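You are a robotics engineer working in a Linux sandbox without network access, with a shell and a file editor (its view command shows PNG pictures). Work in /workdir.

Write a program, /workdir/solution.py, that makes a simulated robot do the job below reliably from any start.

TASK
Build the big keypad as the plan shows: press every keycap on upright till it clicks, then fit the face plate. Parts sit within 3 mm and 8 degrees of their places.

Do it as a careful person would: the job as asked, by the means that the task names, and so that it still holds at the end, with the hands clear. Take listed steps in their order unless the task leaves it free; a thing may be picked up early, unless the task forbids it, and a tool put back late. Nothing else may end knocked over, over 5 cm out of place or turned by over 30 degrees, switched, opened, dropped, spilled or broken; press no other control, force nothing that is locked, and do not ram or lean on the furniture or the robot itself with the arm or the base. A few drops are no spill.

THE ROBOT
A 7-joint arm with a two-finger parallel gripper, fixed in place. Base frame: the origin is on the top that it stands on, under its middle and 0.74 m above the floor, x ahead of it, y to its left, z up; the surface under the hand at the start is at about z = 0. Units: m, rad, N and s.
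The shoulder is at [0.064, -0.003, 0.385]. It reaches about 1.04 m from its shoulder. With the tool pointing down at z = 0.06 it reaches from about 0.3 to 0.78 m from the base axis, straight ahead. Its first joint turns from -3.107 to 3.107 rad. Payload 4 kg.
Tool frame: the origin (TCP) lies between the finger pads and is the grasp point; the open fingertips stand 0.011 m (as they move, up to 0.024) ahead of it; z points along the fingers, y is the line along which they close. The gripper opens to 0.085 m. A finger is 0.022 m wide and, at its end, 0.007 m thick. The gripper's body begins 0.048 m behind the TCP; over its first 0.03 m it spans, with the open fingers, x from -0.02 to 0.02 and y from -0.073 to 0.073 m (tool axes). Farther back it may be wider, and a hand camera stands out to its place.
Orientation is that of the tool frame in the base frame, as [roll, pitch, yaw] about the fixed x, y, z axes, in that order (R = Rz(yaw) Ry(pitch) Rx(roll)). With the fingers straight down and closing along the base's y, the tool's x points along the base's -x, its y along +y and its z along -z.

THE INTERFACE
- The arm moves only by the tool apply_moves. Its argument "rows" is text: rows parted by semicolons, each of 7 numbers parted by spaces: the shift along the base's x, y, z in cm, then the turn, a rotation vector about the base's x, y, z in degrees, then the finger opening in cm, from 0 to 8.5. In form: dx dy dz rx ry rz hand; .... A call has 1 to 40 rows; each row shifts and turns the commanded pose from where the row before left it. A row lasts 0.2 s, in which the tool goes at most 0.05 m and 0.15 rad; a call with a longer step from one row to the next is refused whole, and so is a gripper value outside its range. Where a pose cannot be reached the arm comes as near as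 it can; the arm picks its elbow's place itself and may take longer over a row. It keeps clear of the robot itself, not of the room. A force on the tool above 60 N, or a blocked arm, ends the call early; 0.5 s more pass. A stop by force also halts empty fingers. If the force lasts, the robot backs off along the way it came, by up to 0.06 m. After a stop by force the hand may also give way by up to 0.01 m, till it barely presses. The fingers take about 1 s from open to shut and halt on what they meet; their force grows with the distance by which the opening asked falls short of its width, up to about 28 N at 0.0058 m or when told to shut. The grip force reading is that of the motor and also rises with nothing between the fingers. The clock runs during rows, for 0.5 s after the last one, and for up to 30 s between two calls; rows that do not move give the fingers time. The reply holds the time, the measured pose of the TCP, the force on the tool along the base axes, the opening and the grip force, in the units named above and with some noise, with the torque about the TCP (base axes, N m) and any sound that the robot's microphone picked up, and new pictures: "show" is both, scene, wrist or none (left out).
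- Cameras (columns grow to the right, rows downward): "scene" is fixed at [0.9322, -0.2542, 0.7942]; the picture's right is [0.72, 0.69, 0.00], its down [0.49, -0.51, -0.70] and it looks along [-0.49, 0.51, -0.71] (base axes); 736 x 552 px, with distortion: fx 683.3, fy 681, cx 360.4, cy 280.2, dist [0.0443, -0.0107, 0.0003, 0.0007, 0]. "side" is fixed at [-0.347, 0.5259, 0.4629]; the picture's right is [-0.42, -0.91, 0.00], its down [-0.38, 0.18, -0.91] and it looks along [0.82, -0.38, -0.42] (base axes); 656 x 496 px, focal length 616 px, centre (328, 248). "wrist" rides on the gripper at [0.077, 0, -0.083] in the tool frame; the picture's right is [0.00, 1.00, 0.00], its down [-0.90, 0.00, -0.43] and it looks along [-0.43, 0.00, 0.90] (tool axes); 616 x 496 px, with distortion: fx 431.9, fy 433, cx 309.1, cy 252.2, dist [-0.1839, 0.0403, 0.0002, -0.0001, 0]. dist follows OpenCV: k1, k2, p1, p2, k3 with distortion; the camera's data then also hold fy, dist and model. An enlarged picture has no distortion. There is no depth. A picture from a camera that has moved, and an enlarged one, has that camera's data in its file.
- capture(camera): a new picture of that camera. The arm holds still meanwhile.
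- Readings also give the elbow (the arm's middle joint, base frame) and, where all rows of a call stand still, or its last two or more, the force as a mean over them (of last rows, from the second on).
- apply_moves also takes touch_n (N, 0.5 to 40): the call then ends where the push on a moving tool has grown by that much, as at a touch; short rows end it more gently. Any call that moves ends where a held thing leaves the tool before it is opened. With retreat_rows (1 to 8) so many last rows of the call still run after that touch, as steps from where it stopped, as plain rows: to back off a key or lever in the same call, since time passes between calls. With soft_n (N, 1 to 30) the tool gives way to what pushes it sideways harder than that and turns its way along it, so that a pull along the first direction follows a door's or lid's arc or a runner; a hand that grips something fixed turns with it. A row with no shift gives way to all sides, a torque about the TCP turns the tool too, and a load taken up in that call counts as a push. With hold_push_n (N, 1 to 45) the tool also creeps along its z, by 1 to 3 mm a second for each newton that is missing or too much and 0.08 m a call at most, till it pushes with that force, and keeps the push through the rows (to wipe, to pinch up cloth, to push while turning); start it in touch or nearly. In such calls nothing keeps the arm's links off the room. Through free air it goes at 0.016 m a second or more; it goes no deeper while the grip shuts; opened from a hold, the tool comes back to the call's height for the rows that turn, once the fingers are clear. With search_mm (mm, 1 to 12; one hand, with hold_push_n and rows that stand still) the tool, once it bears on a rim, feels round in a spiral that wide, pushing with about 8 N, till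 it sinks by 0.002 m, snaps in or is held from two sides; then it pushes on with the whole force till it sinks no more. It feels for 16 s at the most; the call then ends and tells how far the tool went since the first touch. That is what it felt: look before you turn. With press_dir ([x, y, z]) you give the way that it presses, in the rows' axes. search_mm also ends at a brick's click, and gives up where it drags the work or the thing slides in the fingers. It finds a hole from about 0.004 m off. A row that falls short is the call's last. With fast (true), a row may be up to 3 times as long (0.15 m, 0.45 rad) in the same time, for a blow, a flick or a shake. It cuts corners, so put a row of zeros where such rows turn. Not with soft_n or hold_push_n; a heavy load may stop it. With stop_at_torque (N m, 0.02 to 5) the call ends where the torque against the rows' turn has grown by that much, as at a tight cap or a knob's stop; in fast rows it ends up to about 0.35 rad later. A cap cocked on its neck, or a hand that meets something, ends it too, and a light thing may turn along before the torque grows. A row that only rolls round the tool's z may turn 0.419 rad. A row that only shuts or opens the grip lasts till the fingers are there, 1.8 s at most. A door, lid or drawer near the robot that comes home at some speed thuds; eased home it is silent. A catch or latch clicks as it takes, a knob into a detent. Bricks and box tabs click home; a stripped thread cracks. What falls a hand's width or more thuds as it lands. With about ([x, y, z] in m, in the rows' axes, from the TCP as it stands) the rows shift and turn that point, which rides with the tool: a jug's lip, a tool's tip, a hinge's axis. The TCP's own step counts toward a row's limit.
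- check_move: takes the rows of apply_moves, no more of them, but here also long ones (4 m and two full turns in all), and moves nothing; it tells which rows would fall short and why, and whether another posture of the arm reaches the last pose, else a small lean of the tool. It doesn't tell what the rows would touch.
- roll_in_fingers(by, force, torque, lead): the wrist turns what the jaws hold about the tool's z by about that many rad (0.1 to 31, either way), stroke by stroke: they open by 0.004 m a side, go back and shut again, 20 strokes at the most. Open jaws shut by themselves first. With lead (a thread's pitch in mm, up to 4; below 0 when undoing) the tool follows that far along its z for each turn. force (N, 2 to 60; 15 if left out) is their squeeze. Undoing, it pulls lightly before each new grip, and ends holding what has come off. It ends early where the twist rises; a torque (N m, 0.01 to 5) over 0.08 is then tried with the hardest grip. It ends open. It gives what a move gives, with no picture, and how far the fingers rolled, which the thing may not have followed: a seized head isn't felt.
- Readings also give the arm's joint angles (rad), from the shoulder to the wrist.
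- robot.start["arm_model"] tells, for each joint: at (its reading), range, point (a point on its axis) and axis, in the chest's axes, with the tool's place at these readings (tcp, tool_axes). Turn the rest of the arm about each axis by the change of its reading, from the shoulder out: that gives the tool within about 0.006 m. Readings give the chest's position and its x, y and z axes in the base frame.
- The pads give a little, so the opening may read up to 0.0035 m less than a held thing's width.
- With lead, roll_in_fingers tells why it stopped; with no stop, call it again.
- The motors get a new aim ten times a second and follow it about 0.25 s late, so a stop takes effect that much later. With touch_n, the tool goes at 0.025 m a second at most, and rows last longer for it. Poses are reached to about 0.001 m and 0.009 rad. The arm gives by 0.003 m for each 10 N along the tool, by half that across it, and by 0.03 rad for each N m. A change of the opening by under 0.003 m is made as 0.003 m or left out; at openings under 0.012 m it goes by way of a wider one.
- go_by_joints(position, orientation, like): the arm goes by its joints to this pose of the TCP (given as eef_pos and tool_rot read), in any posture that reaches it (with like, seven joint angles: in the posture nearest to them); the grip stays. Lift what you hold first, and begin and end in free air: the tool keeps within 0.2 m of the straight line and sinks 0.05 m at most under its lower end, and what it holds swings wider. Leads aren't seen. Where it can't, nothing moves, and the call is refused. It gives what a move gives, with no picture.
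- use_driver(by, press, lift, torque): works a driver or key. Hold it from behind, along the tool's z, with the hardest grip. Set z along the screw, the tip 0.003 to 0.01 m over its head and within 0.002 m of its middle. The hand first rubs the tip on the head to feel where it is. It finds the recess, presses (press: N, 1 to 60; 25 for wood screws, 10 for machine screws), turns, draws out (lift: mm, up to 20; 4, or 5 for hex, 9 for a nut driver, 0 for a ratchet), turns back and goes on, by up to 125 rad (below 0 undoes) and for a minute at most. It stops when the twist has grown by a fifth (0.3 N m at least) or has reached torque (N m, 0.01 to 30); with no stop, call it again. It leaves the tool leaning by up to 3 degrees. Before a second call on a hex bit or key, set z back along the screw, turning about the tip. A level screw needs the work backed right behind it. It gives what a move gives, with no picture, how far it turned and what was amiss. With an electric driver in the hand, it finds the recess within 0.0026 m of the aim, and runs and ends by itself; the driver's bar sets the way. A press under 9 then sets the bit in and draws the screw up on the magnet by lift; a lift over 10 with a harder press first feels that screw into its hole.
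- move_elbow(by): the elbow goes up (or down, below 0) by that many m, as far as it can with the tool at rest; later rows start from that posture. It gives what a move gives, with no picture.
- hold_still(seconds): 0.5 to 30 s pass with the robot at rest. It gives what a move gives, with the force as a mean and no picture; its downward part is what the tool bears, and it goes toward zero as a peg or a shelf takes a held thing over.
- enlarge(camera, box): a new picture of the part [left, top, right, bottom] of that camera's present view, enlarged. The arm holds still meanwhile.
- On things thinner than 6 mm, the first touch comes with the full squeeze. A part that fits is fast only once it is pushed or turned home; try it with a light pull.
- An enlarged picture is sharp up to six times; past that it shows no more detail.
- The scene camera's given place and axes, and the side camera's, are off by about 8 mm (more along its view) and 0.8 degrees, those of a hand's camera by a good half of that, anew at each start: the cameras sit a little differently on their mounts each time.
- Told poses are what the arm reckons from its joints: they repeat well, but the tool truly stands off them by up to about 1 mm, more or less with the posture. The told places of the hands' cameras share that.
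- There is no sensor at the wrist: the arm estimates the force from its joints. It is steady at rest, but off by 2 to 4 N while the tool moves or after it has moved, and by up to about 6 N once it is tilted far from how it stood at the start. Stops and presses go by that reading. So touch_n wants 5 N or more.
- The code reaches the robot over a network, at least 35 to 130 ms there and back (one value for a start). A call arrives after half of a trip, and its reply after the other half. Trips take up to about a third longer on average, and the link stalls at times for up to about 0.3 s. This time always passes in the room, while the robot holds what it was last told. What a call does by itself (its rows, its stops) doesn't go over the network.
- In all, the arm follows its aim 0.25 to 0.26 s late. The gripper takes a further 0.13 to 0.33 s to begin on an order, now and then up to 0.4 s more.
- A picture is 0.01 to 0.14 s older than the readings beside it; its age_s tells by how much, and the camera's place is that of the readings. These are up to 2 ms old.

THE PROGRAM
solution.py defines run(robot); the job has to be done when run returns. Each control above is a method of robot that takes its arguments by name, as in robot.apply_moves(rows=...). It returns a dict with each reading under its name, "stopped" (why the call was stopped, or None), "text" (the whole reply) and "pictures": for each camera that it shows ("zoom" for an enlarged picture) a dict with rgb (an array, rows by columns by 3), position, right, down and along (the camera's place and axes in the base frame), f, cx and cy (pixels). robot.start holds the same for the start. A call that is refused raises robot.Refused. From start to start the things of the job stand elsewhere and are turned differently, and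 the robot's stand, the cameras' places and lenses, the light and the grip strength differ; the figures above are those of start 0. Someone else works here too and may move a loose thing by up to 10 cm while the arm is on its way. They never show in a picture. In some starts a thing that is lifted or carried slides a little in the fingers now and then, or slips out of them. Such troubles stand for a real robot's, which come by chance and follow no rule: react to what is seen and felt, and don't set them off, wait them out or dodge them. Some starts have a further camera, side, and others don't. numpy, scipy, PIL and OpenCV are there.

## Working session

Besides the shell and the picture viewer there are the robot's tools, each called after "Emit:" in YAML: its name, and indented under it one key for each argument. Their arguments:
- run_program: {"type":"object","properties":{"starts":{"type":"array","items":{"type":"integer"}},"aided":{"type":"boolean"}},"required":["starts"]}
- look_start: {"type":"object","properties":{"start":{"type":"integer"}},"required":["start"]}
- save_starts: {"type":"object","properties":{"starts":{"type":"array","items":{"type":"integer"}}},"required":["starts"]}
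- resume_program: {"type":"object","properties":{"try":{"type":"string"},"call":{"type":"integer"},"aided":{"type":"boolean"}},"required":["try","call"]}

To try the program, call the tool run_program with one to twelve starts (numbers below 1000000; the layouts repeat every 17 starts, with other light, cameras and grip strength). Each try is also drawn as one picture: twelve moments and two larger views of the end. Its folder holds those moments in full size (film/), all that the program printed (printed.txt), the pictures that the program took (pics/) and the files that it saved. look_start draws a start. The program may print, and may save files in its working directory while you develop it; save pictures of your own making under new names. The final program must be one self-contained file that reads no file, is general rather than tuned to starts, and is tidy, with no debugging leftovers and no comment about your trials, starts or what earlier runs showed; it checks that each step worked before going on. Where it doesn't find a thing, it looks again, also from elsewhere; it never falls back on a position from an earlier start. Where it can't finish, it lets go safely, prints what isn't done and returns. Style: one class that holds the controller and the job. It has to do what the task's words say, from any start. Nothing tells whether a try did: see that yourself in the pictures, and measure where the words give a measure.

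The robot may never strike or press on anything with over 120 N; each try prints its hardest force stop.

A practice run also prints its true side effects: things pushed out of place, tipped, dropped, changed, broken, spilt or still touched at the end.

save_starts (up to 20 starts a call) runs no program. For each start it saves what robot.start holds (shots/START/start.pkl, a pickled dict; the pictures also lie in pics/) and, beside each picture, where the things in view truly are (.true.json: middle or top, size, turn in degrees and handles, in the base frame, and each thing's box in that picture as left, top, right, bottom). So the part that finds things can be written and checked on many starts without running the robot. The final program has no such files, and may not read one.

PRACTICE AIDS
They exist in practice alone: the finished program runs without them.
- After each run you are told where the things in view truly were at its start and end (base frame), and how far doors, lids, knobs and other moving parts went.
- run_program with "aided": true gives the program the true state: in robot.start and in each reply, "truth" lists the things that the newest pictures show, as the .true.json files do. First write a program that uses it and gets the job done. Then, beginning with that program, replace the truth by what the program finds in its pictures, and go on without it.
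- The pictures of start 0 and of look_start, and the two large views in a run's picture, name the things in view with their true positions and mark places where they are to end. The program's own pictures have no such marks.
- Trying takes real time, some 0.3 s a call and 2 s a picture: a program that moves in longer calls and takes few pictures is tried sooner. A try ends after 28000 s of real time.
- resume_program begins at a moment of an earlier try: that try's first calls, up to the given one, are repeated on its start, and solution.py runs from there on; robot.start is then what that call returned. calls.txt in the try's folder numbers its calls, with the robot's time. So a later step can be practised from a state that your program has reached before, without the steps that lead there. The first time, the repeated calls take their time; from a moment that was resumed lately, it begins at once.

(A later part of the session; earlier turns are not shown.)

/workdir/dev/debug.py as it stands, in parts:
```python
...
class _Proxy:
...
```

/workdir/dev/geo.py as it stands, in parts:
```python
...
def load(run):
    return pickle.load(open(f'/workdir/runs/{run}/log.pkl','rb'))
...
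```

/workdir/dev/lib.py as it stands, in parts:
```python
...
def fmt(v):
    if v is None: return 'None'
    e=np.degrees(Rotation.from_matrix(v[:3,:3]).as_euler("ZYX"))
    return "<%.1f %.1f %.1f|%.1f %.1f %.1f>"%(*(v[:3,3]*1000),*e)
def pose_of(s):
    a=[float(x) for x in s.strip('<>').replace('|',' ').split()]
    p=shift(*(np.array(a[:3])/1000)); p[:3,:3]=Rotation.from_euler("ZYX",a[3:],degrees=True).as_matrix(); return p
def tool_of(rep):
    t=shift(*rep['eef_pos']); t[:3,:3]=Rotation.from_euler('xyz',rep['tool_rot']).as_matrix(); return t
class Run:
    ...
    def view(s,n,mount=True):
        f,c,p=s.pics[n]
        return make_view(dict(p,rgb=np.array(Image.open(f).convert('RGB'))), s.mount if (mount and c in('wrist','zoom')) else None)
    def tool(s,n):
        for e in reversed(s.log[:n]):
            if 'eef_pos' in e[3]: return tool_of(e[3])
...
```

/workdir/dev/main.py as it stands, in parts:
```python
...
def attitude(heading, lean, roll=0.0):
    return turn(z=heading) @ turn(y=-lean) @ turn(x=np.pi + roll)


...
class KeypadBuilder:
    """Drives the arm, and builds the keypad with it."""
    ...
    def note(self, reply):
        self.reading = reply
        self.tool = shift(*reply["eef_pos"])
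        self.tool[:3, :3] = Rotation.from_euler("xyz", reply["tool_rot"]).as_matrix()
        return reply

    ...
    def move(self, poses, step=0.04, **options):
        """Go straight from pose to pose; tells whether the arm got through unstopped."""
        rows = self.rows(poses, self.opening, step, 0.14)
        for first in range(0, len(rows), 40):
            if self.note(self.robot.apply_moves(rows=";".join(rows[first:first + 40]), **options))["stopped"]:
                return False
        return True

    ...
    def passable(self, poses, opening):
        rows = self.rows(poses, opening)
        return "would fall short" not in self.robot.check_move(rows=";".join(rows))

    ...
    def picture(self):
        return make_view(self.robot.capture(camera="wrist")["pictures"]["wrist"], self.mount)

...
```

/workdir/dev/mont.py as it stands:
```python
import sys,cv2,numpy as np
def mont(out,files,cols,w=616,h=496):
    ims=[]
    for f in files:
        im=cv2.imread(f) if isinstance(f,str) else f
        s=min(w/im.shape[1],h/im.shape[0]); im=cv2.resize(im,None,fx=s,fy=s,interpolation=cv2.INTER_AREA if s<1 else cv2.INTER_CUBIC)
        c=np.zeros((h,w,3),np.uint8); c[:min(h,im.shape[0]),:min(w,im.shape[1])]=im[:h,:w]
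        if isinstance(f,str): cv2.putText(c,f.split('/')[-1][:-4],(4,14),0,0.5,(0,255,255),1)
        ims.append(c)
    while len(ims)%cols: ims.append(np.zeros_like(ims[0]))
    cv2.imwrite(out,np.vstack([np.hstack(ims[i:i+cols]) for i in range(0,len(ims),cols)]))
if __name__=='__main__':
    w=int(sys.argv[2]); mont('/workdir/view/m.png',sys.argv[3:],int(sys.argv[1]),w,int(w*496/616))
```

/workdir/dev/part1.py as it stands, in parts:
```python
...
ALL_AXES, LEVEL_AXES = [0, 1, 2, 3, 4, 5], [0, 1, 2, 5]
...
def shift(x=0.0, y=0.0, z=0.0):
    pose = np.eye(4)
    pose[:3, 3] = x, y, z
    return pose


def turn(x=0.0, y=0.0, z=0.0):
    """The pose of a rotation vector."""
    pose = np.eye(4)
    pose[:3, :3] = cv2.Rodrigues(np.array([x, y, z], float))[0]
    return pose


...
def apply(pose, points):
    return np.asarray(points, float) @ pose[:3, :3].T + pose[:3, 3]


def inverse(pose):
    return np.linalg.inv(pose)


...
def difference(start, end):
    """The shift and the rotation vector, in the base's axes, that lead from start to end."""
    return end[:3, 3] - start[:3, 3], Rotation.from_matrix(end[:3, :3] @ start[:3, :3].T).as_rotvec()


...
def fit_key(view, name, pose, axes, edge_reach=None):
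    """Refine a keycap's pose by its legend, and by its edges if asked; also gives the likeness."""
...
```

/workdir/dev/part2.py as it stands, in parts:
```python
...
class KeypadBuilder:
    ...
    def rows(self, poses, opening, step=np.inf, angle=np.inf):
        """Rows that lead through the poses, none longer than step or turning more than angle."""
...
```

View /workdir/view/m.png

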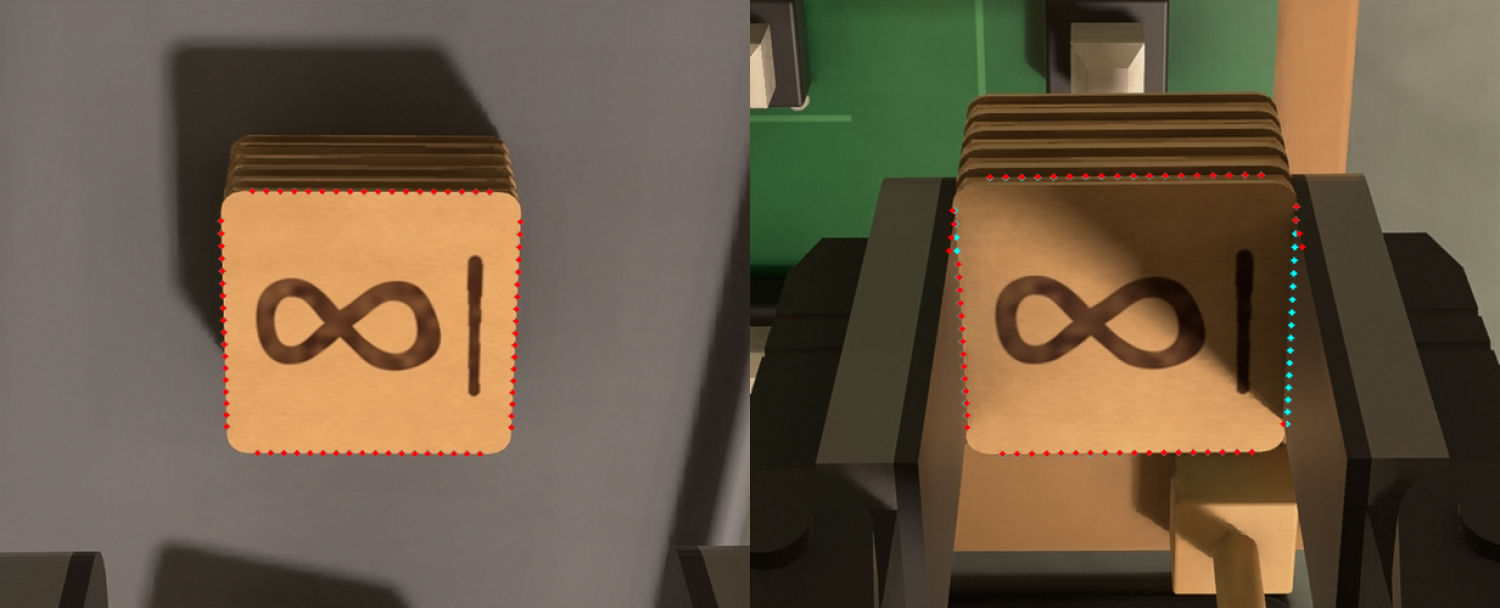

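```bash
cd /workdir/dev; cat > t3.py <<'EOF'
from lib import *
import re
R=Run('006')
txt=open(R.dir+'/printed.txt').read().split('\n')
first=False; rows=[]; cnt={}
for l in txt:
    if l.startswith('pick_key') and '<' in l: first=True
    m=re.match(r'\s+measure_held_key\((\w+) (<.*?>)\) #\d+-(\d+)',l)
    if m and first:
        first=False; cnt[m[1]]=cnt.get(m[1],0)+1
        if cnt[m[1]]<=3: rows.append((m[1],pose_of(m[2]),int(m[3])))
for name,held,n in rows:
    v=R.view(n); T=R.tool(n); e=T@held
    sw=3+np.abs(held[1,:2]).argmax()
    p,s=fit_key(v,name,e,LEVEL_AXES+[sw]); p,s=fit_key(v,name,p,LEVEL_AXES+[sw])
    q,s2=fit_key(v,name,e,[0,1,5]); 
    print(name.ljust(8),n,fmt(held),'rel',fmt(inverse(e)@p),'%.2f'%s,'| fixed z',fmt(inverse(e)@q),'%.2f'%s2)
EOF
python3 t3.py; grep -n "check:" ../runs/006_start0/printed.txt | cut -c1-200 | head
```

```text
8        46 <-0.2 -0.2 13.4|-0.4 -0.1 180.0> rel <-0.1 -0.5 -0.2|0.6 -0.1 -0.0> 0.97 | fixed z <0.1 -0.5 0.0|0.7 0.0 0.0> 0.97
8        91 <-0.2 0.0 13.5|0.5 0.0 180.0> rel <0.5 -0.2 0.3|1.4 -0.1 -0.0> 0.97 | fixed z <0.3 -0.2 0.0|1.1 0.0 0.0> 0.97
8        132 <-0.0 0.2 13.1|0.1 -0.3 -179.9> rel <0.2 0.2 -0.2|0.8 -0.2 -0.0> 0.98 | fixed z <0.3 0.2 0.0|0.9 0.0 0.0> 0.98
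Cancel   395 <0.6 0.0 13.3|0.1 0.3 -179.9> rel <0.3 -0.1 0.2|1.0 0.0 0.0> 0.97 | fixed z <0.2 -0.1 0.0|0.9 0.0 0.0> 0.97
Cancel   438 <-0.9 -0.2 12.8|0.1 0.3 -179.7> rel <0.2 -0.5 0.0|0.8 0.2 0.0> 0.96 | fixed z <0.2 -0.5 -0.0|0.8 0.0 0.0> 0.96
Cancel   484 <-0.5 -0.3 12.9|-0.2 -0.1 -179.6> rel <0.3 -0.6 -0.2|0.1 0.3 0.0> 0.97 | fixed z <0.5 -0.5 0.0|0.4 0.0 0.0> 0.97
3        735 <-0.5 -0.4 12.9|-0.5 -0.2 179.9> rel <0.9 -0.7 -0.3|0.3 0.1 0.0> 0.98 | fixed z <1.1 -0.7 0.0|0.3 0.0 0.0> 0.98
3        779 <-0.5 -1.0 13.5|0.0 -0.4 -180.0> rel <0.3 -1.4 0.1|0.7 0.3 0.0> 0.98 | fixed z <0.2 -1.4 0.0|0.8 0.0 0.0> 0.98
3        825 <-0.1 -0.4 13.3|0.2 -0.3 -179.9> rel <0.2 -0.5 0.2|1.4 0.2 0.0> 0.98 | fixed z <0.1 -0.5 -0.0|1.5 0.0 0.0> 0.98
2        1082 <0.5 0.0 12.5|0.1 -0.1 179.6> rel <0.0 -0.3 0.2|1.3 0.7 0.0> 0.95 | fixed z <-0.1 -0.3 0.0|0.4 0.0 0.0> 0.95
2        1125 <0.4 0.0 13.1|0.3 0.2 -179.9> rel <0.8 -0.3 -0.6|1.4 -0.2 -0.0> 0.95 | fixed z <1.3 -0.2 0.0|1.7 0.0 0.0> 0.95
2        1170 <-0.0 -0.3 13.1|0.2 -0.1 180.0> rel <0.3 -0.5 -0.5|1.5 1.1 0.0> 0.95 | fixed z <0.7 -0.5 0.0|1.3 0.0 0.0> 0.95
6        1437 <0.2 -0.2 13.1|0.2 0.1 -179.9> rel <0.4 -0.4 0.3|1.7 -0.6 -0.0> 0.97 | fixed z <0.2 -0.4 0.0|1.9 0.0 0.0> 0.97
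6        1477 <-0.7 0.2 12.8|0.1 0.0 180.0> rel <-0.3 0.1 3.3|2.4 21.6 0.5> 0.97 | fixed z <-2.9 -0.2 0.0|2.7 0.0 0.0> 0.87
Confirm  1526 <0.2 0.1 13.4|0.0 0.1 -179.9> rel <0.7 0.1 1.0|0.5 -0.2 -0.0> 0.87 | fixed z <-0.1 0.0 0.0|0.7 0.0 0.0> 0.87
9        1648 <0.3 0.3 12.4|90.0 0.0 180.0> rel <-0.3 -6.4 -7.7|0.8 0.0 -5.4> 0.93 | fixed z <-0.7 -0.4 0.0|1.1 0.0 0.0> 0.90
9        1709 <0.2 0.1 14.0|0.4 0.0 179.7> rel <-0.2 -0.0 -0.2|1.4 -1.2 -0.0> 0.96 | fixed z <-0.1 -0.0 -0.0|1.4 0.0 0.0> 0.95
6        1745 <-0.1 -0.2 15.3|0.1 0.1 179.7> rel <0.0 -0.5 -1.0|2.0 -1.4 -0.0> 0.96 | fixed z <0.8 -0.4 0.0|1.4 0.0 0.0> 0.96
Clear    1824 <-0.2 0.1 13.0|-0.1 -0.3 -179.9> rel <0.3 0.1 -0.3|0.1 0.0 0.0> 0.97 | fixed z <0.5 0.2 0.0|0.2 0.0 0.0> 0.97
1        2030 <0.1 -0.2 14.2|89.9 -0.5 179.9> rel <0.5 -4.5 -6.4|-0.2 -0.0 -4.5> 0.96 | fixed z <0.1 0.3 0.0|0.0 0.0 -0.0> 0.94
1        2049 <-0.8 0.3 13.5|-0.2 0.0 -179.8> rel <0.4 0.1 0.5|1.1 0.2 0.0> 0.98 | fixed z <0.0 0.1 -0.0|1.2 0.0 0.0> 0.98
1        2102 <0.1 -0.2 12.8|0.4 0.1 -179.9> rel <0.2 -0.7 -0.0|0.6 -0.2 -0.0> 0.98 | fixed z <0.2 -0.7 0.0|0.6 0.0 0.0> 0.98
5        2565 <0.7 -0.0 15.0|-90.2 0.1 -170.0> rel <-0.1 2.1 -5.4|1.3 -0.0 3.7> 0.91 | fixed z <-0.1 -0.6 0.0|0.4 0.0 0.0> 0.89
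5        2610 <-0.1 0.3 13.1|-0.2 0.2 180.0> rel <-0.0 0.7 -0.2|-1.3 0.4 -0.0> 0.97 | fixed z <0.2 0.7 0.0|-1.5 0.0 0.0> 0.97
Confirm  2649 <0.1 -0.1 13.6|0.2 -0.3 179.7> rel <1.3 -0.3 1.8|1.6 3.4 0.0> 0.88 | fixed z <-0.3 -0.4 -0.0|1.4 0.0 0.0> 0.85
5        2668 <-0.4 0.1 12.4|-0.1 0.0 -179.8> rel <-0.1 -0.2 -0.4|1.5 0.5 0.0> 0.98 | fixed z <0.2 -0.2 0.0|1.5 0.0 0.0> 0.98
Confirm  2874 <0.0 0.4 12.8|89.9 0.0 180.0> rel <-0.5 -1.2 -2.3|4.6 -0.0 0.8> 0.84 | fixed z <-0.7 0.8 -0.0|3.8 0.0 0.0> 0.80
4        2902 <0.5 0.3 14.5|0.1 10.2 -179.7> rel <0.5 0.4 0.1|0.4 -0.1 -0.0> 0.98 | fixed z <0.4 0.4 0.0|0.3 0.0 0.0> 0.98
4        2944 <-0.5 0.3 13.4|-0.2 -0.3 179.7> rel <0.4 -0.1 -0.3|0.7 0.0 0.0> 0.98 | fixed z <0.6 -0.1 0.0|0.2 0.0 0.0> 0.98
4        2991 <-0.7 -0.2 13.7|0.4 0.0 -179.9> rel <0.2 -0.7 -0.6|1.7 0.0 0.0> 0.98 | fixed z <0.6 -0.6 0.0|1.6 0.0 0.0> 0.98
1361:      #2348 check: row 14, 16, 17, 18 (row 14: the arm would meet the robot's body; short by 0.016 m and 0.0 rad; no clear posture reaches the last pose from here)
1362:      #2349 check: row 14, 16, 17, 18 (row 14: the arm would meet the robot's body; short by 0.014 m and 0.0 rad; no clear posture reaches the last pose from here)
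1363:      #2350 check: row 13, 15 (row 13: the arm would meet the robot's body; short by 0.013 m and 0.0 rad; no clear posture reaches the last pose from here)
1364:      #2351 check: row 14, 15, 16, 17, 18, 19, 20, 21 (row 14: the arm would meet the robot's body; short by 0.013 m and 0.122 rad; no clear posture reaches the last pos
1365:      #2352 check: row 13, 15 (row 13: the arm would meet the robot's body; short by 0.013 m and 0.017 rad; no clear posture reaches the last pose from here)
1366:      #2353 check: row 14, 15, 16, 17, 18, 19, 20, 21 (row 14: the arm would meet the robot's body; short by 0.012 m and 0.105 rad; no clear posture reaches the last pos
1367:      #2354 check: row 13, 15, 18 (row 13: the arm would meet the robot's body; short by 0.011 m and 0.017 rad; no clear posture reaches the last pose from here)
1368:      #2355 check: row 13, 14, 15, 16, 17, 18, 19, 20 (row 13: the arm would meet the robot's body; short by 0.011 m and 0.105 rad; no clear posture reaches the last pos
1369:      #2356 check: row 14, 15, 16, 17, 18, 19, 22 (row 14: the arm would meet the robot's body; short by 0.03 m and 0.052 rad; no clear posture reaches the last pose fro
1370:      #2357 check: row 15, 16, 17, 18, 19, 20, 21, 22 (row 15: the arm would meet the robot's body; short by 0.02 m and 0.175 rad; no clear posture reaches the last pose
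```

```bash
cd /workdir/dev; grep -n "stop: " ../runs/006_start0/printed.txt | grep -v "stop: None" | grep -v "changed by as much" | grep -v "it sank" | cut -c1-260 | head -20; cat > t4.py <<'EOF'
from lib import *
R=Run(sys.argv[1])
rows=[]
for n,name,kw,rep,_ in R.log:
    if 'elbow' in rep and 'eef_pos' in rep:
        T=tool_of(rep); w=apply(T,(0,0,-0.3095)); e=np.array(rep['elbow'])
        rows.append((n,name,e,w,T,rep['joint angles'],rep['wrist_force']))
for key,lab in((lambda r:-r[2][1],'elbow y'),(lambda r:-r[3][2]-r[3][1],'wrist y+z')):
    print(lab)
    for r in sorted(rows,key=key)[:6]: print(r[0],r[1],r[2].round(3),r[3].round(3),fmt(r[4]),r[5],r[6])
EOF
python3 t4.py 006; python3 - <<'EOF'
import json,glob
for f in sorted(glob.glob('/workdir/shots/0/pics/*.true.json')):
    d=json.load(open(f)); 
    print(f,[ (t if isinstance(t,str) else t.get('name')) for t in (d if isinstance(d,list) else d.get('things',d))])
EOF
```

```text
219:      #382 apply_moves {'touch_n': 12} pos [0.0915, 0.3227, 0.0736] F [1.1, -1.0, -0.6] w 0.0365 heard None went None stop: stopped in row 5: the arm was blocked (upper arm on something outside); the commanded pose is now the measured
838:      #1423 apply_moves {} pos [0.1459, 0.2375, 0.0605] F [5.0, -0.7, 1.6] w 0.0365 heard None went None stop: stopped in row 2: the arm was blocked (forearm on something outside); the commanded pose is now the measured o
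893:      #1513 apply_moves {} pos [0.323, 0.3218, 0.1104] F [2.3, -0.6, 3.4] w 0.0381 heard None went None stop: stopped in row 6: the arm was blocked (upper arm on something outside); the commanded pose is now the measured
894:      #1514 apply_moves {} pos [0.3222, 0.3216, 0.1119] F [3.8, 0.2, 1.9] w 0.0381 heard None went None stop: stopped in row 2: the arm was blocked (upper arm on something outside); the commanded pose is now the measured
895:      #1515 go_by_joints {} pos [0.3203, 0.3226, 0.1109] F [3.4, -1.0, -0.3] w 0.0381 heard None went None stop: the arm was blocked (upper arm on something outside); the commanded pose is now the measured one
1139:      #1957 apply_moves {'touch_n': 12} pos [0.1477, 0.3185, 0.0743] F [4.2, -0.3, 1.6] w 0.0384 heard None went None stop: stopped in row 5: the arm was blocked (upper arm on something outside); the commanded pose is now the measured
1347:      #2332 apply_moves {'touch_n': 12} pos [0.0862, 0.3209, 0.0753] F [4.2, -2.3, 1.6] w 0.0368 heard None went None stop: stopped in row 5: the arm was blocked (upper arm on something outside); the commanded pose is now the measured
1352:      #2338 apply_moves {'touch_n': 12} pos [0.0929, 0.2524, 0.0732] F [2.8, -1.2, 0.3] w 0.0368 heard None went None stop: stopped in row 5: the arm was blocked (upper arm on something outside); the commanded pose is now the measured
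1377:      #2366 apply_moves {'touch_n': 12} pos [0.094, 0.2589, 0.0836] F [2.7, 0.1, 2.6] w 0.0368 heard None went None stop: stopped in row 4: the arm was blocked (upper arm on something outside); the commanded pose is now the measured
1403:      #2392 apply_moves {} pos [0.0904, 0.2547, 0.1111] F [2.7, -1.5, 2.3] w 0.0368 heard None went None stop: stopped in row 4: the arm was blocked (upper arm on something outside); the commanded pose is now the measured
1406:      #2396 apply_moves {} pos [0.11, 0.2746, 0.1103] F [6.5, -0.2, 2.5] w 0.0368 heard None went None stop: stopped in row 13: the arm was blocked (upper arm on something outside); the commanded pose is now the measure
1433:      #2423 apply_moves {} pos [0.1084, 0.2735, 0.1096] F [5.2, 0.3, 1.7] w 0.0368 heard None went None stop: stopped in row 13: the arm was blocked (upper arm on something outside); the commanded pose is now the measure
1436:      #2427 apply_moves {} pos [0.1076, 0.2733, 0.1093] F [5.8, -1.7, 1.6] w 0.0368 heard None went None stop: stopped in row 13: the arm was blocked (upper arm on something outside); the commanded pose is now the measure
1463:      #2454 apply_moves {} pos [0.1085, 0.2714, 0.1091] F [5.0, -1.2, 1.4] w 0.0368 heard None went None stop: stopped in row 13: the arm was blocked (upper arm on something outside); the commanded pose is now the measure
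1466:      #2458 apply_moves {} pos [0.1083, 0.2729, 0.1091] F [3.6, 0.4, 2.6] w 0.0368 heard None went None stop: stopped in row 13: the arm was blocked (upper arm on something outside); the commanded pose is now the measure
1493:      #2485 apply_moves {} pos [0.1087, 0.2714, 0.1086] F [4.8, -0.7, 1.7] w 0.0368 heard None went None stop: stopped in row 13: the arm was blocked (upper arm on something outside); the commanded pose is now the measure
1496:      #2489 apply_moves {} pos [0.122, 0.2773, 0.1117] F [5.0, 0.0, 2.1] w 0.0368 heard None went None stop: stopped in row 13: the arm was blocked (upper arm on something outside); the commanded pose is now the measure
1523:      #2516 apply_moves {} pos [0.1242, 0.2796, 0.1137] F [8.7, 0.1, 1.6] w 0.0368 heard None went None stop: stopped in row 13: the arm was blocked (upper arm on something outside); the commanded pose is now the measure
1526:      #2520 apply_moves {} pos [0.1221, 0.2777, 0.1131] F [4.9, -1.0, 2.4] w 0.0368 heard None went None stop: stopped in row 13: the arm was blocked (upper arm on something outside); the commanded pose is now the measure
1553:      #2547 apply_moves {} pos [0.1204, 0.278, 0.1117] F [6.5, -1.6, 0.8] w 0.0368 heard None went None stop: stopped in row 13: the arm was blocked (upper arm on something outside); the commanded pose is now the measure
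elbow y
1506 apply_moves [0.228 0.351 0.546] [0.408 0.466 0.316] <461.2 269.9 83.1|14.4 -0.7 138.9> [1.14, 1.171, 0.41, 1.325, 0.209, 1.138, -0.77] [3.8, 1.1, 2.2]
1508 apply_moves [0.23  0.351 0.542] [0.408 0.465 0.309] <461.5 269.9 74.4|14.9 -0.4 139.3> [1.134, 1.182, 0.403, 1.326, 0.209, 1.117, -0.766] [3.6, -1.4, 4.1]
1509 apply_moves [0.23  0.351 0.542] [0.408 0.465 0.309] <461.5 270.1 74.4|14.9 -0.4 139.3> [1.136, 1.182, 0.403, 1.326, 0.209, 1.117, -0.766] [3.9, -1.0, 3.6]
1507 apply_moves [0.229 0.35  0.546] [0.408 0.464 0.314] <461.7 269.5 79.2|14.9 -0.4 139.3> [1.136, 1.173, 0.405, 1.33, 0.209, 1.122, -0.763] [1.9, -0.2, 2.3]
1510 apply_moves [0.215 0.346 0.568] [0.4   0.494 0.361] <454.1 298.2 127.9|14.5 -0.7 139.0> [1.166, 1.115, 0.407, 1.257, 0.208, 1.262, -0.754] [3.7, -2.0, 0.5]
1504 apply_moves [0.226 0.343 0.563] [0.412 0.486 0.353] <454.5 295.7 112.1|12.6 0.1 141.0> [1.136, 1.129, 0.394, 1.253, 0.175, 1.239, -0.75] [5.0, -3.0, 0.7]
wrist y+z
2552 apply_moves [0.158 0.242 0.715] [0.122 0.415 0.454] <121.1 301.7 166.4|89.8 21.5 -180.0> [1.208, 0.675, -0.307, 1.929, 0.269, 0.96, -0.119] [4.6, -1.9, 2.9]
2424 apply_moves [0.138 0.249 0.715] [0.101 0.417 0.452] <107.6 297.6 166.0|92.9 22.7 180.0> [1.29, 0.672, -0.258, 1.936, 0.239, 0.965, -0.082] [4.4, 0.2, -1.2]
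2397 apply_moves [0.135 0.249 0.716] [0.103 0.416 0.451] <108.9 297.4 165.8|92.2 22.6 179.7> [1.3, 0.67, -0.239, 1.937, 0.229, 0.96, -0.079] [5.5, 1.0, 1.7]
2490 apply_moves [0.154 0.243 0.715] [0.122 0.414 0.453] <122.1 298.9 165.9|89.3 21.9 179.7> [1.223, 0.672, -0.281, 1.934, 0.255, 0.958, -0.11] [4.3, -0.2, 1.0]
2548 apply_moves [0.155 0.243 0.715] [0.118 0.413 0.454] <120.1 298.9 166.3|90.0 21.7 179.6> [1.22, 0.672, -0.302, 1.937, 0.271, 0.958, -0.122] [6.2, 0.1, 3.1]
1 go_by_joints [0.178 0.179 0.747] [0.282 0.357 0.51 ] <282.2 356.5 200.2|58.2 0.1 179.9> [1.012, 0.534, 0.002, 1.892, 0.0, 0.717, 0.005] [1.2, -0.5, 0.2]
/workdir/shots/0/pics/000_scene.true.json ['face plate', 'number keycap', 'clear keycap', 'number keycap', 'number keycap', 'number keycap', 'number keycap', 'confirm keycap', 'number keycap', 'number keycap', 'number keycap', 'cancel keycap', 'number keycap', 'keypad plan', 'switch board', 'small keycap tray']
/workdir/shots/0/pics/000_side.true.json ['face plate', 'number keycap', 'clear keycap', 'number keycap', 'number keycap', 'number keycap', 'number keycap', 'confirm keycap', 'number keycap', 'number keycap', 'number keycap', 'cancel keycap', 'number keycap', 'keypad plan', 'switch board', 'small keycap tray']
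/workdir/shots/0/pics/000_wrist.true.json ['face plate', 'number keycap', 'clear keycap', 'number keycap', 'number keycap', 'number keycap', 'number keycap', 'confirm keycap', 'number keycap', 'number keycap', 'number keycap', 'cancel keycap', 'number keycap', 'keypad plan', 'switch board', 'small keycap tray']
```

```bash
cd /workdir/dev; cat > t5.py <<'EOF'
from lib import *
R=Run(sys.argv[1])
for n,name,kw,rep,_ in R.log:
    if 'elbow' in rep and 'eef_pos' in rep and (('blocked' in str(rep['stopped'])) or n in map(int,sys.argv[2:])):
        T=tool_of(rep); w=apply(T,(0,0,-0.3095)); e=np.array(rep['elbow'])
        print(n,name[:5],'E',e.round(3),'W',w.round(3),fmt(T),rep['joint angles'],str(rep['stopped'])[18:58])
EOF
python3 t5.py 006 380 381 383 384 1422 1511 1512| head -24; python3 mont.py 3 520 ../shots/0/pics/000_side.png ../shots/1/pics/000_scene.png ../runs/006_start0/film/04_1641s.png; ls ../shots/*/pics/*side.png | tr '\n' ' '
```

```text
380 apply E [0.103 0.258 0.715] W [0.089 0.309 0.405] <89.0 310.1 95.4|85.0 -0.3 -179.9> [1.428, 0.67, -0.058, 2.314, 0.216, 0.157, -0.202] 
382 apply E [0.098 0.281 0.696] W [0.09  0.314 0.383] <91.5 322.7 73.6|84.6 -1.7 179.9> [1.454, 0.74, -0.023, 2.3, 0.218, 0.073, -0.211] the arm was blocked (upper arm on someth
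383 apply E [0.104 0.213 0.745] W [0.09  0.311 0.446] <91.1 320.7 137.1|84.6 -1.8 179.9> [1.395, 0.545, -0.101, 2.288, 0.195, 0.284, -0.192] 
1422 apply E [0.16  0.283 0.68 ] W [0.15  0.24  0.368] <152.3 243.7 59.0|85.5 -0.6 179.6> [1.248, 0.792, 0.054, 2.487, 0.232, -0.154, 0.052] 
1423 apply E [0.161 0.282 0.68 ] W [0.147 0.233 0.37 ] <145.9 237.5 60.5|86.4 -0.8 -179.8> [1.246, 0.792, 0.049, 2.513, 0.239, -0.18, 0.061] the arm was blocked (forearm on somethin
1513 apply E [0.172 0.302 0.656] W [0.303 0.43  0.4  ] <323.0 321.8 110.4|9.6 -0.4 159.2> [1.232, 0.867, 0.283, 1.698, 0.037, 0.869, -0.878] the arm was blocked (upper arm on someth
1514 apply E [0.172 0.302 0.656] W [0.303 0.431 0.401] <322.2 321.6 111.9|9.4 -0.2 159.0> [1.232, 0.867, 0.283, 1.695, 0.035, 0.88, -0.878] the arm was blocked (upper arm on someth
1515 go_by E [0.173 0.302 0.656] W [0.303 0.432 0.4  ] <320.3 322.6 110.9|10.1 0.3 159.1> [1.229, 0.867, 0.276, 1.695, 0.035, 0.876, -0.867] d (upper arm on something outside); the 
1957 apply E [0.1   0.284 0.693] W [0.146 0.313 0.384] <147.7 318.5 74.3|3.0 -0.3 -179.0> [1.45, 0.745, 0.209, 2.278, -0.911, 0.182, -0.344] the arm was blocked (upper arm on someth
2332 apply E [0.08  0.281 0.698] W [0.086 0.31  0.385] <86.2 320.9 75.3|-4.4 0.1 -178.1> [1.52, 0.731, 0.049, 2.313, -0.501, 0.073, -1.061] the arm was blocked (upper arm on someth
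2338 apply E [0.091 0.281 0.696] W [0.089 0.267 0.382] <92.9 252.4 73.2|97.7 2.8 179.6> [1.48, 0.737, 0.028, 2.45, 0.346, 0.002, -0.099] the arm was blocked (upper arm on someth
2366 apply E [0.116 0.281 0.693] W [0.083 0.329 0.385] <94.0 258.9 83.6|97.5 13.3 179.6> [1.393, 0.75, -0.143, 2.25, 0.389, 0.403, -0.183] the arm was blocked (upper arm on someth
2392 apply E [0.12  0.277 0.696] W [0.072 0.368 0.399] <90.4 254.7 111.1|97.7 21.7 179.5> [1.379, 0.742, -0.215, 2.124, 0.323, 0.693, -0.15] the arm was blocked (upper arm on someth
2396 apply E [0.138 0.282 0.687] W [0.104 0.394 0.396] <110.0 274.6 110.3|92.1 22.7 179.6> [1.318, 0.771, -0.197, 2.03, 0.274, 0.768, -0.117]  the arm was blocked (upper arm on somet
2423 apply E [0.142 0.282 0.686] W [0.103 0.393 0.395] <108.4 273.5 109.6|92.8 22.8 -179.9> [1.307, 0.775, -0.215, 2.032, 0.288, 0.77, -0.122]  the arm was blocked (upper arm on somet
2427 apply E [0.143 0.282 0.686] W [0.102 0.393 0.395] <107.6 273.3 109.3|92.9 22.8 -180.0> [1.302, 0.777, -0.225, 2.033, 0.298, 0.768, -0.134]  the arm was blocked (upper arm on somet
2454 apply E [0.144 0.282 0.685] W [0.102 0.392 0.394] <108.5 271.4 109.1|92.6 22.9 179.8> [1.299, 0.778, -0.23, 2.037, 0.307, 0.768, -0.147]  the arm was blocked (upper arm on somet
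2458 apply E [0.145 0.282 0.685] W [0.102 0.393 0.394] <108.3 272.9 109.1|92.3 22.8 179.7> [1.295, 0.78, -0.236, 2.033, 0.309, 0.77, -0.155]  the arm was blocked (upper arm on somet
2485 apply E [0.146 0.282 0.685] W [0.102 0.392 0.393] <108.7 271.4 108.6|92.4 23.0 179.6> [1.293, 0.782, -0.239, 2.037, 0.318, 0.77, -0.161]  the arm was blocked (upper arm on somet
2489 apply E [0.159 0.275 0.688] W [0.121 0.393 0.399] <122.0 277.3 111.7|89.5 22.0 179.7> [1.244, 0.771, -0.237, 2.023, 0.305, 0.775, -0.15]  the arm was blocked (upper arm on somet
2516 apply E [0.161 0.272 0.69 ] W [0.123 0.393 0.402] <124.2 279.6 113.7|89.5 21.5 179.7> [1.234, 0.764, -0.246, 2.025, 0.314, 0.771, -0.154]  the arm was blocked (upper arm on somet
2520 apply E [0.161 0.273 0.689] W [0.121 0.392 0.401] <122.1 277.7 113.1|90.1 21.6 179.8> [1.236, 0.766, -0.253, 2.03, 0.323, 0.77, -0.159]  the arm was blocked (upper arm on somet
2547 apply E [0.16  0.275 0.687] W [0.118 0.394 0.399] <120.4 278.0 111.7|90.1 22.0 179.6> [1.241, 0.773, -0.255, 2.023, 0.325, 0.777, -0.166]  the arm was blocked (upper arm on somet
2551 apply E [0.163 0.273 0.688] W [0.121 0.394 0.401] <120.4 280.3 113.4|89.8 21.6 -179.9> [1.227, 0.77, -0.264, 2.019, 0.319, 0.778, -0.161]  the arm was blocked (upper arm on somet
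../shots/0/pics/000_side.png ../shots/1/pics/000_side.png ../shots/10/pics/000_side.png ../shots/11/pics/000_side.png ../shots/12/pics/000_side.png ../shots/13/pics/000_side.png ../shots/14/pics/000_side.png ../shots/15/pics/000_side.png ../shots/16/pics/000_side.png ../shots/2/pics/000_side.png ../shots/3/pics/000_side.png ../shots/4/pics/000_side.png ../shots/5/pics/000_side.png ../shots/6/pics/000_side.png ../shots/7/pics/000_side.png ../shots/8/pics/000_side.png ../shots/9/pics/000_side.png 
```

View /workdir/view/m.png

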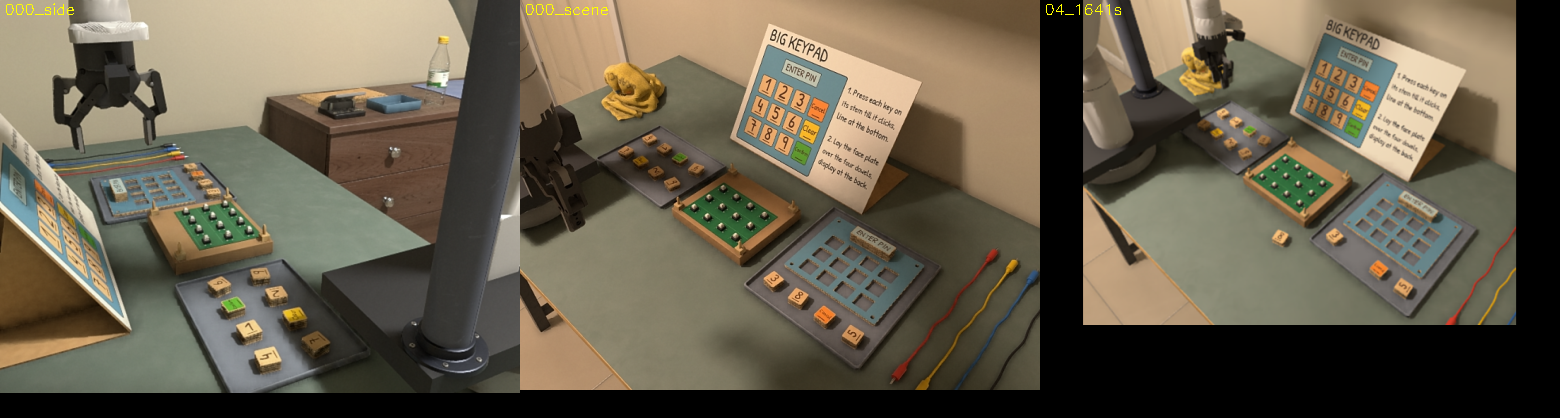

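```bash
cd /workdir/dev; cat > t6.py <<'EOF'
from lib import *
S=pickle.load(open('/workdir/shots/0/start.pkl','rb')); M=S['arm_model']
print({k:v for k,v in M.items()})
at=np.array(M['at']); P=np.array(M['point']); A=np.array(M['axis']); chest=shift(*S['chest position']); chest[:3,:3]=np.array(S['chest axes']).T
T0=shift(*M['tcp']); T0[:3,:3]=np.array(M['tool_axes']).T
def fk(q):
    T=chest.copy(); pts=[];axs=[]
    for p,a,d in zip(P,A,q-at):
        pts.append(apply(T,p)); axs.append(T[:3,:3]@a)
        T=T@shift(*p)@turn(*(a/np.linalg.norm(a)*d))@shift(*-p)
    return T@T0,np.array(pts),np.array(axs)
def jac(q):
    T,p,a=fk(q); return T,np.vstack([np.cross(a,T[:3,3]-p).T,a.T])
if __name__=='__main__':
  R=Run('006'); prev=None; k=0
  for n,name,kw,rep,_ in R.log:
    if 'joint angles' not in rep: continue
    q=np.array(rep['joint angles'])
    if prev is not None and name=='apply_moves' and not rep['stopped'] and np.abs(q-prev).max()>0.5:
        qq=prev.copy(); T=fk(qq)[0]
        for row in kw['rows'].split(';'):
            r=np.array(row.split(),float)
            for _ in range(2):
                T=shift(*(T[:3,3]+r[:3]/200))@turn(*np.radians(r[3:6]/2))@shift(*-T[:3,3])@T
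                for _ in range(2):
                    Tc,J=jac(qq); qq=qq+np.linalg.pinv(J)@np.concatenate(difference(Tc,T))
        e=fk(qq)[1][3]; k+=1
        if k<25 or 1400<n<1530 or 2320<n<2400: print(n,len(kw['rows'].split(';')),'from',fk(prev)[1][3].round(3),'pred',e.round(3),'real',rep['elbow'],'err %.0f'%(1000*np.linalg.norm(e-rep['elbow'])),'fkerr',fmt(inverse(tool_of(rep))@fk(q)[0]))
    prev=q
EOF
python3 t6.py
```

```text
{'at': [0.92415, 0.62867, -0.14399, 1.49103, 0.09844, 1.02887, 2.05024], 'range': [[-3.05433, 3.05433], [-2.19911, 2.19911], [-3.05433, 3.05433], [0.03491, 2.53073], [-3.05433, 3.05433], [-2.04204, 2.04204], [-3.05433, 3.05433]], 'point': [[0.06, 0.0, -0.1283], [0.0643, -0.0032, 0.0], [0.1439, 0.0917, 0.1702], [0.213, 0.1936, 0.3409], [0.2898, 0.3553, 0.2339], [0.3315, 0.4359, 0.1793], [0.3313, 0.436, 0.0118]], 'axis': [[0.0, 0.0, 1.0], [-0.7981, 0.6026, 0.0], [-0.3544, -0.4694, -0.8088], [-0.8597, 0.5037, 0.0844], [-0.3948, -0.7603, 0.5158], [-0.8874, 0.461, 0.0003], [0.0002, -0.0002, 1.0]], 'slides': [False, False, False, False, False, False, False], 'tcp': [0.3313, 0.4361, -0.1302], 'tool_axes': [[-1.0, -0.0002, 0.0002], [-0.0002, 1.0, 0.0002], [-0.0002, 0.0002, -1.0]]}
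4 7 from [0.178 0.179 0.747] pred [0.191 0.086 0.775] real [0.192, 0.0842, 0.7748] err 2 fkerr <0.5 0.3 -0.3|-0.0 0.0 -0.0>
8 5 from [0.192 0.084 0.775] pred [0.289 0.122 0.716] real [0.288, 0.121, 0.717] err 1 fkerr <0.7 0.6 -0.3|0.2 0.1 -0.1>
12 8 from [0.287 0.121 0.718] pred [0.333 0.184 0.647] real [0.3321, 0.1862, 0.647] err 2 fkerr <-0.0 0.3 0.3|0.1 -0.0 -0.0>
16 14 from [0.331 0.186 0.647] pred [0.214 0.256 0.681] real [0.214, 0.255, 0.6819] err 1 fkerr <0.2 0.2 -0.3|-0.0 -0.0 0.0>
20 14 from [0.214 0.255 0.682] pred [0.281 0.132 0.718] real [0.281, 0.1331, 0.7181] err 1 fkerr <-0.1 0.4 -0.2|0.1 0.0 0.0>
24 14 from [0.28  0.133 0.718] pred [0.365 0.019 0.674] real [0.3631, 0.0221, 0.676] err 3 fkerr <0.1 0.7 -0.6|-0.1 -0.0 -0.1>
28 10 from [0.362 0.022 0.677] pred [0.135 0.099 0.787] real [0.1379, 0.099, 0.7859] err 3 fkerr <-0.2 0.6 -0.0|0.0 -0.0 -0.1>
32 19 from [0.139 0.099 0.786] pred [0.346 0.106 0.674] real [0.345, 0.1089, 0.6751] err 3 fkerr <-0.1 1.9 -0.4|0.0 -0.0 -0.1>
37 6 from [0.344 0.109 0.675] pred [0.421 0.117 0.566] real [0.4219, 0.1171, 0.5641] err 2 fkerr <0.1 0.0 -0.3|0.0 0.1 0.0>
45 10 from [0.421 0.116 0.566] pred [0.307 0.148 0.692] real [0.306, 0.1499, 0.6919] err 2 fkerr <-0.6 0.9 0.1|0.0 -0.1 0.0>
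380 20 from [0.361 0.062 0.672] pred [0.103 0.257 0.715] real [0.1028, 0.2581, 0.7151] err 1 fkerr <-0.1 -0.0 0.0|-0.1 -0.0 0.1>
386 29 from [0.103 0.213 0.745] pred [0.449 0.12  0.493] real [0.45, 0.1171, 0.489] err 5 fkerr <0.2 1.1 -0.8|-0.0 0.1 -0.0>
394 10 from [0.45  0.117 0.492] pred [0.33  0.192 0.643] real [0.3279, 0.1961, 0.643] err 4 fkerr <-0.9 0.2 0.7|-0.0 -0.1 -0.1>
494 8 from [0.323 0.196 0.648] pred [0.329 0.069 0.701] real [0.3292, 0.069, 0.701] err 0 fkerr <0.0 0.0 -0.4|-0.0 0.1 -0.0>
726 8 from [0.331 0.065 0.7  ] pred [0.392 0.125 0.611] real [0.3931, 0.1259, 0.6101] err 2 fkerr <-0.0 0.8 -0.2|0.1 -0.1 0.0>
763 9 from [0.298 0.201 0.668] pred [0.389 0.054 0.641] real [0.39, 0.055, 0.641] err 1 fkerr <-0.6 -0.2 0.3|-0.1 -0.1 -0.0>
778 9 from [0.398 0.056 0.629] pred [0.312 0.191 0.662] real [0.3121, 0.1909, 0.6622] err 0 fkerr <-0.1 1.2 0.6|0.1 -0.1 -0.1>
810 9 from [0.3   0.2   0.667] pred [0.389 0.055 0.641] real [0.3899, 0.0549, 0.64] err 1 fkerr <0.2 0.9 -0.3|0.0 0.0 -0.0>
824 9 from [0.398 0.058 0.628] pred [0.312 0.192 0.661] real [0.3129, 0.1912, 0.662] err 1 fkerr <-0.4 0.3 0.3|0.0 -0.1 -0.1>
849 9 from [0.298 0.203 0.666] pred [0.389 0.057 0.64 ] real [0.3889, 0.057, 0.64] err 1 fkerr <-0.0 0.3 -0.3|0.1 -0.0 -0.0>
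864 9 from [0.398 0.059 0.629] pred [0.312 0.191 0.663] real [0.3122, 0.1921, 0.662] err 1 fkerr <0.2 1.0 -0.5|0.1 0.0 -0.0>
894 9 from [0.298 0.202 0.667] pred [0.389 0.056 0.641] real [0.3901, 0.0539, 0.64] err 3 fkerr <-0.4 1.4 0.2|0.0 0.0 -0.1>
909 9 from [0.4   0.057 0.626] pred [0.315 0.19  0.661] real [0.3151, 0.191, 0.6602] err 1 fkerr <-0.0 0.3 -0.4|0.1 0.1 0.1>
939 9 from [0.301 0.2   0.666] pred [0.391 0.055 0.639] real [0.3911, 0.054, 0.639] err 1 fkerr <-0.1 0.1 0.2|0.1 0.1 -0.1>
1413 9 from [0.278 0.204 0.681] pred [0.318 0.018 0.717] real [0.319, 0.019, 0.716] err 1 fkerr <-0.5 -0.1 -0.2|0.0 -0.0 0.0>
1420 11 from [0.323 0.019 0.713] pred [0.156 0.232 0.722] real [0.1571, 0.2331, 0.721] err 2 fkerr <-0.5 -0.4 0.2|0.0 -0.0 0.0>
1427 12 from [0.149 0.196 0.746] pred [0.2   0.238 0.702] real [0.203, 0.2379, 0.701] err 3 fkerr <0.4 0.3 -0.2|0.1 0.1 -0.0>
1451 8 from [0.281 0.177 0.696] pred [0.212 0.084 0.768] real [0.2119, 0.0841, 0.7679] err 0 fkerr <-0.3 0.2 -0.2|0.1 -0.0 -0.1>
1459 8 from [0.206 0.051 0.776] pred [0.267 0.125 0.73 ] real [0.267, 0.125, 0.7291] err 1 fkerr <-0.6 0.3 0.3|-0.0 -0.0 0.0>
1483 8 from [0.297 0.166 0.69 ] pred [0.213 0.084 0.768] real [0.2151, 0.082, 0.7669] err 3 fkerr <0.6 0.2 -0.5|0.0 0.1 0.0>
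1491 8 from [0.205 0.053 0.776] pred [0.269 0.121 0.729] real [0.269, 0.1231, 0.7291] err 3 fkerr <-0.0 0.5 -0.2|0.0 0.0 -0.0>
1495 9 from [0.269 0.122 0.729] pred [0.154 0.11  0.78 ] real [0.155, 0.109, 0.78] err 1 fkerr <-0.3 0.2 0.2|-0.1 -0.1 -0.0>
1500 7 from [0.156 0.108 0.78 ] pred [0.309 0.15  0.689] real [0.3092, 0.152, 0.688] err 2 fkerr <-0.4 0.8 0.2|0.0 -0.0 -0.0>
1504 8 from [0.309 0.151 0.688] pred [0.227 0.344 0.56 ] real [0.2261, 0.3429, 0.5631] err 3 fkerr <-0.0 -0.6 -0.3|-0.1 0.1 0.1>
1517 6 from [0.173 0.301 0.656] pred [0.17  0.241 0.712] real [0.1702, 0.2411, 0.7119] err 1 fkerr <0.3 0.6 -0.1|0.2 -0.0 0.0>
1525 12 from [0.169 0.243 0.711] pred [0.346 0.134 0.662] real [0.347, 0.1318, 0.6621] err 2 fkerr <-0.1 0.4 -0.3|0.0 0.1 0.0>
2330 11 from [0.232 0.21  0.706] pred [0.066 0.26  0.715] real [0.0651, 0.262, 0.7141] err 2 fkerr <0.0 0.7 0.2|0.0 -0.0 -0.0>
2336 16 from [0.044 0.216 0.745] pred [0.103 0.246 0.723] real [0.1019, 0.247, 0.7231] err 1 fkerr <0.2 -0.2 -0.2|0.1 0.0 0.0>
2342 17 from [0.107 0.2   0.752] pred [0.323 0.156 0.674] real [0.325, 0.1541, 0.674] err 3 fkerr <0.7 0.3 -0.4|0.0 0.1 0.0>
2346 5 from [0.325 0.153 0.674] pred [0.361 0.169 0.625] real [0.3619, 0.1701, 0.6241] err 1 fkerr <0.5 0.1 -0.3|0.0 0.0 0.1>
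2364 19 from [0.362 0.169 0.624] pred [0.114 0.271 0.702] real [0.1141, 0.2701, 0.7029] err 1 fkerr <-0.7 0.1 0.4|-0.1 -0.2 0.0>
```

```bash
cd /workdir/dev; cat > e4.py <<'EOF'

def run(robot):
    P=_Proxy(robot); b=KeypadBuilder(P)
    def rep(tag): print(tag,P.t,b.reading['elbow'],b.reading['joint angles'],b.reading['stopped'])
    b.move([shift(0.4,0.3,0.22)@attitude(0,0), shift(0.5,0.0,0.25)@attitude(-0.8,0)]); rep('a')
    for by in(-0.1,0.05):
        r=b.note(P.move_elbow(by=by)); rep('elbow'); print(r['text'])
    for p,h in(((0.55,0.0,0.40),-1.57),((0.55,0.0,0.62),-1.57),((0.45,0.05,0.62),-0.9),((0.45,0.05,0.45),-0.9)):
        t=shift(*p)@attitude(h,-1.3)
        if b.passable([t],0.085): b.move([t,t]); rep('v'); b.picture()
    _pickle.dump(dict(log=P.log, mount=None, board=None), open("log.pkl", "wb"))
EOF
cat main.py debug.py e4.py > ../solution.py
```

```text
(no output)
```

Emit:
run_program:
  starts: [0]

```text
start 0: the program ran to its end; ended at 6 s after 7 calls; force stops 0; side effects: none; picture: runs/007_start0/film.png
truly, at the start (base frame, m): face plate middle [0.712, 0.33, 0.018], turned 0.0 degrees; number keycap middle [0.09, 0.239, 0.012], turned 8.0 degrees; clear keycap middle [0.15, 0.239, 0.012], turned -5.0 degrees; number keycap middle [0.21, 0.239, 0.012], turned 84.0 degrees; number keycap middle [0.27, 0.239, 0.012], turned -12.0 degrees; number keycap middle [0.09, 0.311, 0.012], turned -6.0 degrees; number keycap middle [0.15, 0.311, 0.012], turned -88.0 degrees; confirm keycap middle [0.21, 0.311, 0.012], turned 4.0 degrees; number keycap middle [0.27, 0.311, 0.012], turned 14.0 degrees; number keycap middle [0.621, 0.195, 0.012], turned -7.0 degrees; number keycap middle [0.681, 0.194, 0.012],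 turned 6.0 degrees; cancel keycap middle [0.741, 0.194, 0.012], turned -3.0 degrees; number keycap middle [0.801, 0.193, 0.012], turned 93.0 degrees; keypad plan middle [0.439, 0.555, 0.133], turned 0.0 degrees; switch board middle [0.45, 0.27, 0.029], turned 0.0 degrees; small keycap tray middle [0.18, 0.275, 0.006], turned 0.0 degrees
truly, at the end (base frame, m): face plate middle [0.712, 0.33, 0.018], turned 0.0 degrees; number keycap middle [0.09, 0.239, 0.012], turned 8.0 degrees; clear keycap middle [0.15, 0.239, 0.012], turned -5.0 degrees; number keycap middle [0.21, 0.239, 0.012], turned 84.0 degrees; number keycap middle [0.27, 0.239, 0.012], turned -12.0 degrees; number keycap middle [0.09, 0.311, 0.012], turned -6.0 degrees; number keycap middle [0.15, 0.311, 0.012], turned -88.0 degrees; confirm keycap middle [0.21, 0.311, 0.012], turned 4.0 degrees; number keycap middle [0.27, 0.311, 0.012], turned 14.0 degrees; number keycap middle [0.621, 0.195, 0.012], turned -7.0 degrees; number keycap middle [0.681, 0.194, 0.012], turned 6.0 degrees; cancel keycap middle [0.741, 0.194, 0.012], turned -3.0 degrees; number keycap middle [0.801, 0.193, 0.012], turned 93.0 degrees; switch board middle [0.45, 0.27, 0.029], turned 0.0 degrees; keypad plan middle [0.439, 0.555, 0.133], turned 0.0 degrees; small keycap tray middle [0.18, 0.275, 0.006], turned 0.0 degrees
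a 4.1 [0.4698, 0.097, 0.3941] [0.267, 1.564, -2.049, 1.651, 1.524, 2.047, 3.061] None
      #2 move_elbow {'by': -0.1} pos [0.3719, 0.3556, 0.2342] F [1.4, -2.4, 2.1] w 0.0851 heard None went None stop: None
elbow 5.0 [0.4698, 0.097, 0.3941] [0.267, 1.562, -2.047, 1.651, 1.522, 2.046, 3.061] None
time: 5.0
eef_pos: [0.3719, 0.3556, 0.2342]
tool_rot: [-3.138, 0.0, -1.29]
wrist_force: [1.4, -2.4, 2.1]
moment: [0.5, 0.18, -0.14]
gripper_width: 0.0851
finger_force: 0.0
joint angles: [0.267, 1.562, -2.047, 1.651, 1.522, 2.046, 3.061]
elbow: [0.4698, 0.097, 0.3941]
out of reach, approached as far as the arm can: row 1
chest position: [-0.0001, -0.0001, 0.3848]
chest axes: [[1.0, 0.0, 0.0], [0.0, 1.0, 0.0], [0.0, 0.0, 1.0]]
      #3 move_elbow {'by': 0.05} pos [0.3721, 0.3557, 0.2342] F [1.5, -2.4, 2.1] w 0.0851 heard None went None stop: None
elbow 5.9 [0.4698, 0.097, 0.3941] [0.267, 1.562, -2.047, 1.651, 1.522, 2.046, 3.061] None
time: 5.9
eef_pos: [0.3721, 0.3557, 0.2342]
tool_rot: [-3.138, 0.0, -1.29]
wrist_force: [1.5, -2.4, 2.1]
moment: [0.47, 0.19, -0.15]
gripper_width: 0.0851
finger_force: 0.2
joint angles: [0.267, 1.562, -2.047, 1.651, 1.522, 2.046, 3.061]
elbow: [0.4698, 0.097, 0.3941]
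out of reach, approached as far as the arm can: row 1
chest position: [-0.0001, -0.0001, 0.3848]
chest axes: [[1.0, 0.0, 0.0], [0.0, 1.0, 0.0], [0.0, 0.0, 1.0]]
      #4 check: row 1 (row 1: joint 6, 7 at its end (1 is at the shoulder); short by 0.394 m and 1.204 rad; another posture of the arm reaches the last pose)
      #5 check: row 1 (row 1: joint 6, 7 at its end (1 is at the shoulder); short by 0.507 m and 1.204 rad; another posture of the arm reaches the last pose)
      #6 check: row 1 (row 1: joint 6, 7 at its end (1 is at the shoulder); short by 0.485 m and 1.326 rad; no clear posture reaches the last pose from here; it does 
      #7 check: row 1 (row 1: joint 6, 7 at its end (1 is at the shoulder); short by 0.37 m and 1.326 rad; another posture of the arm reaches the last pose)
```

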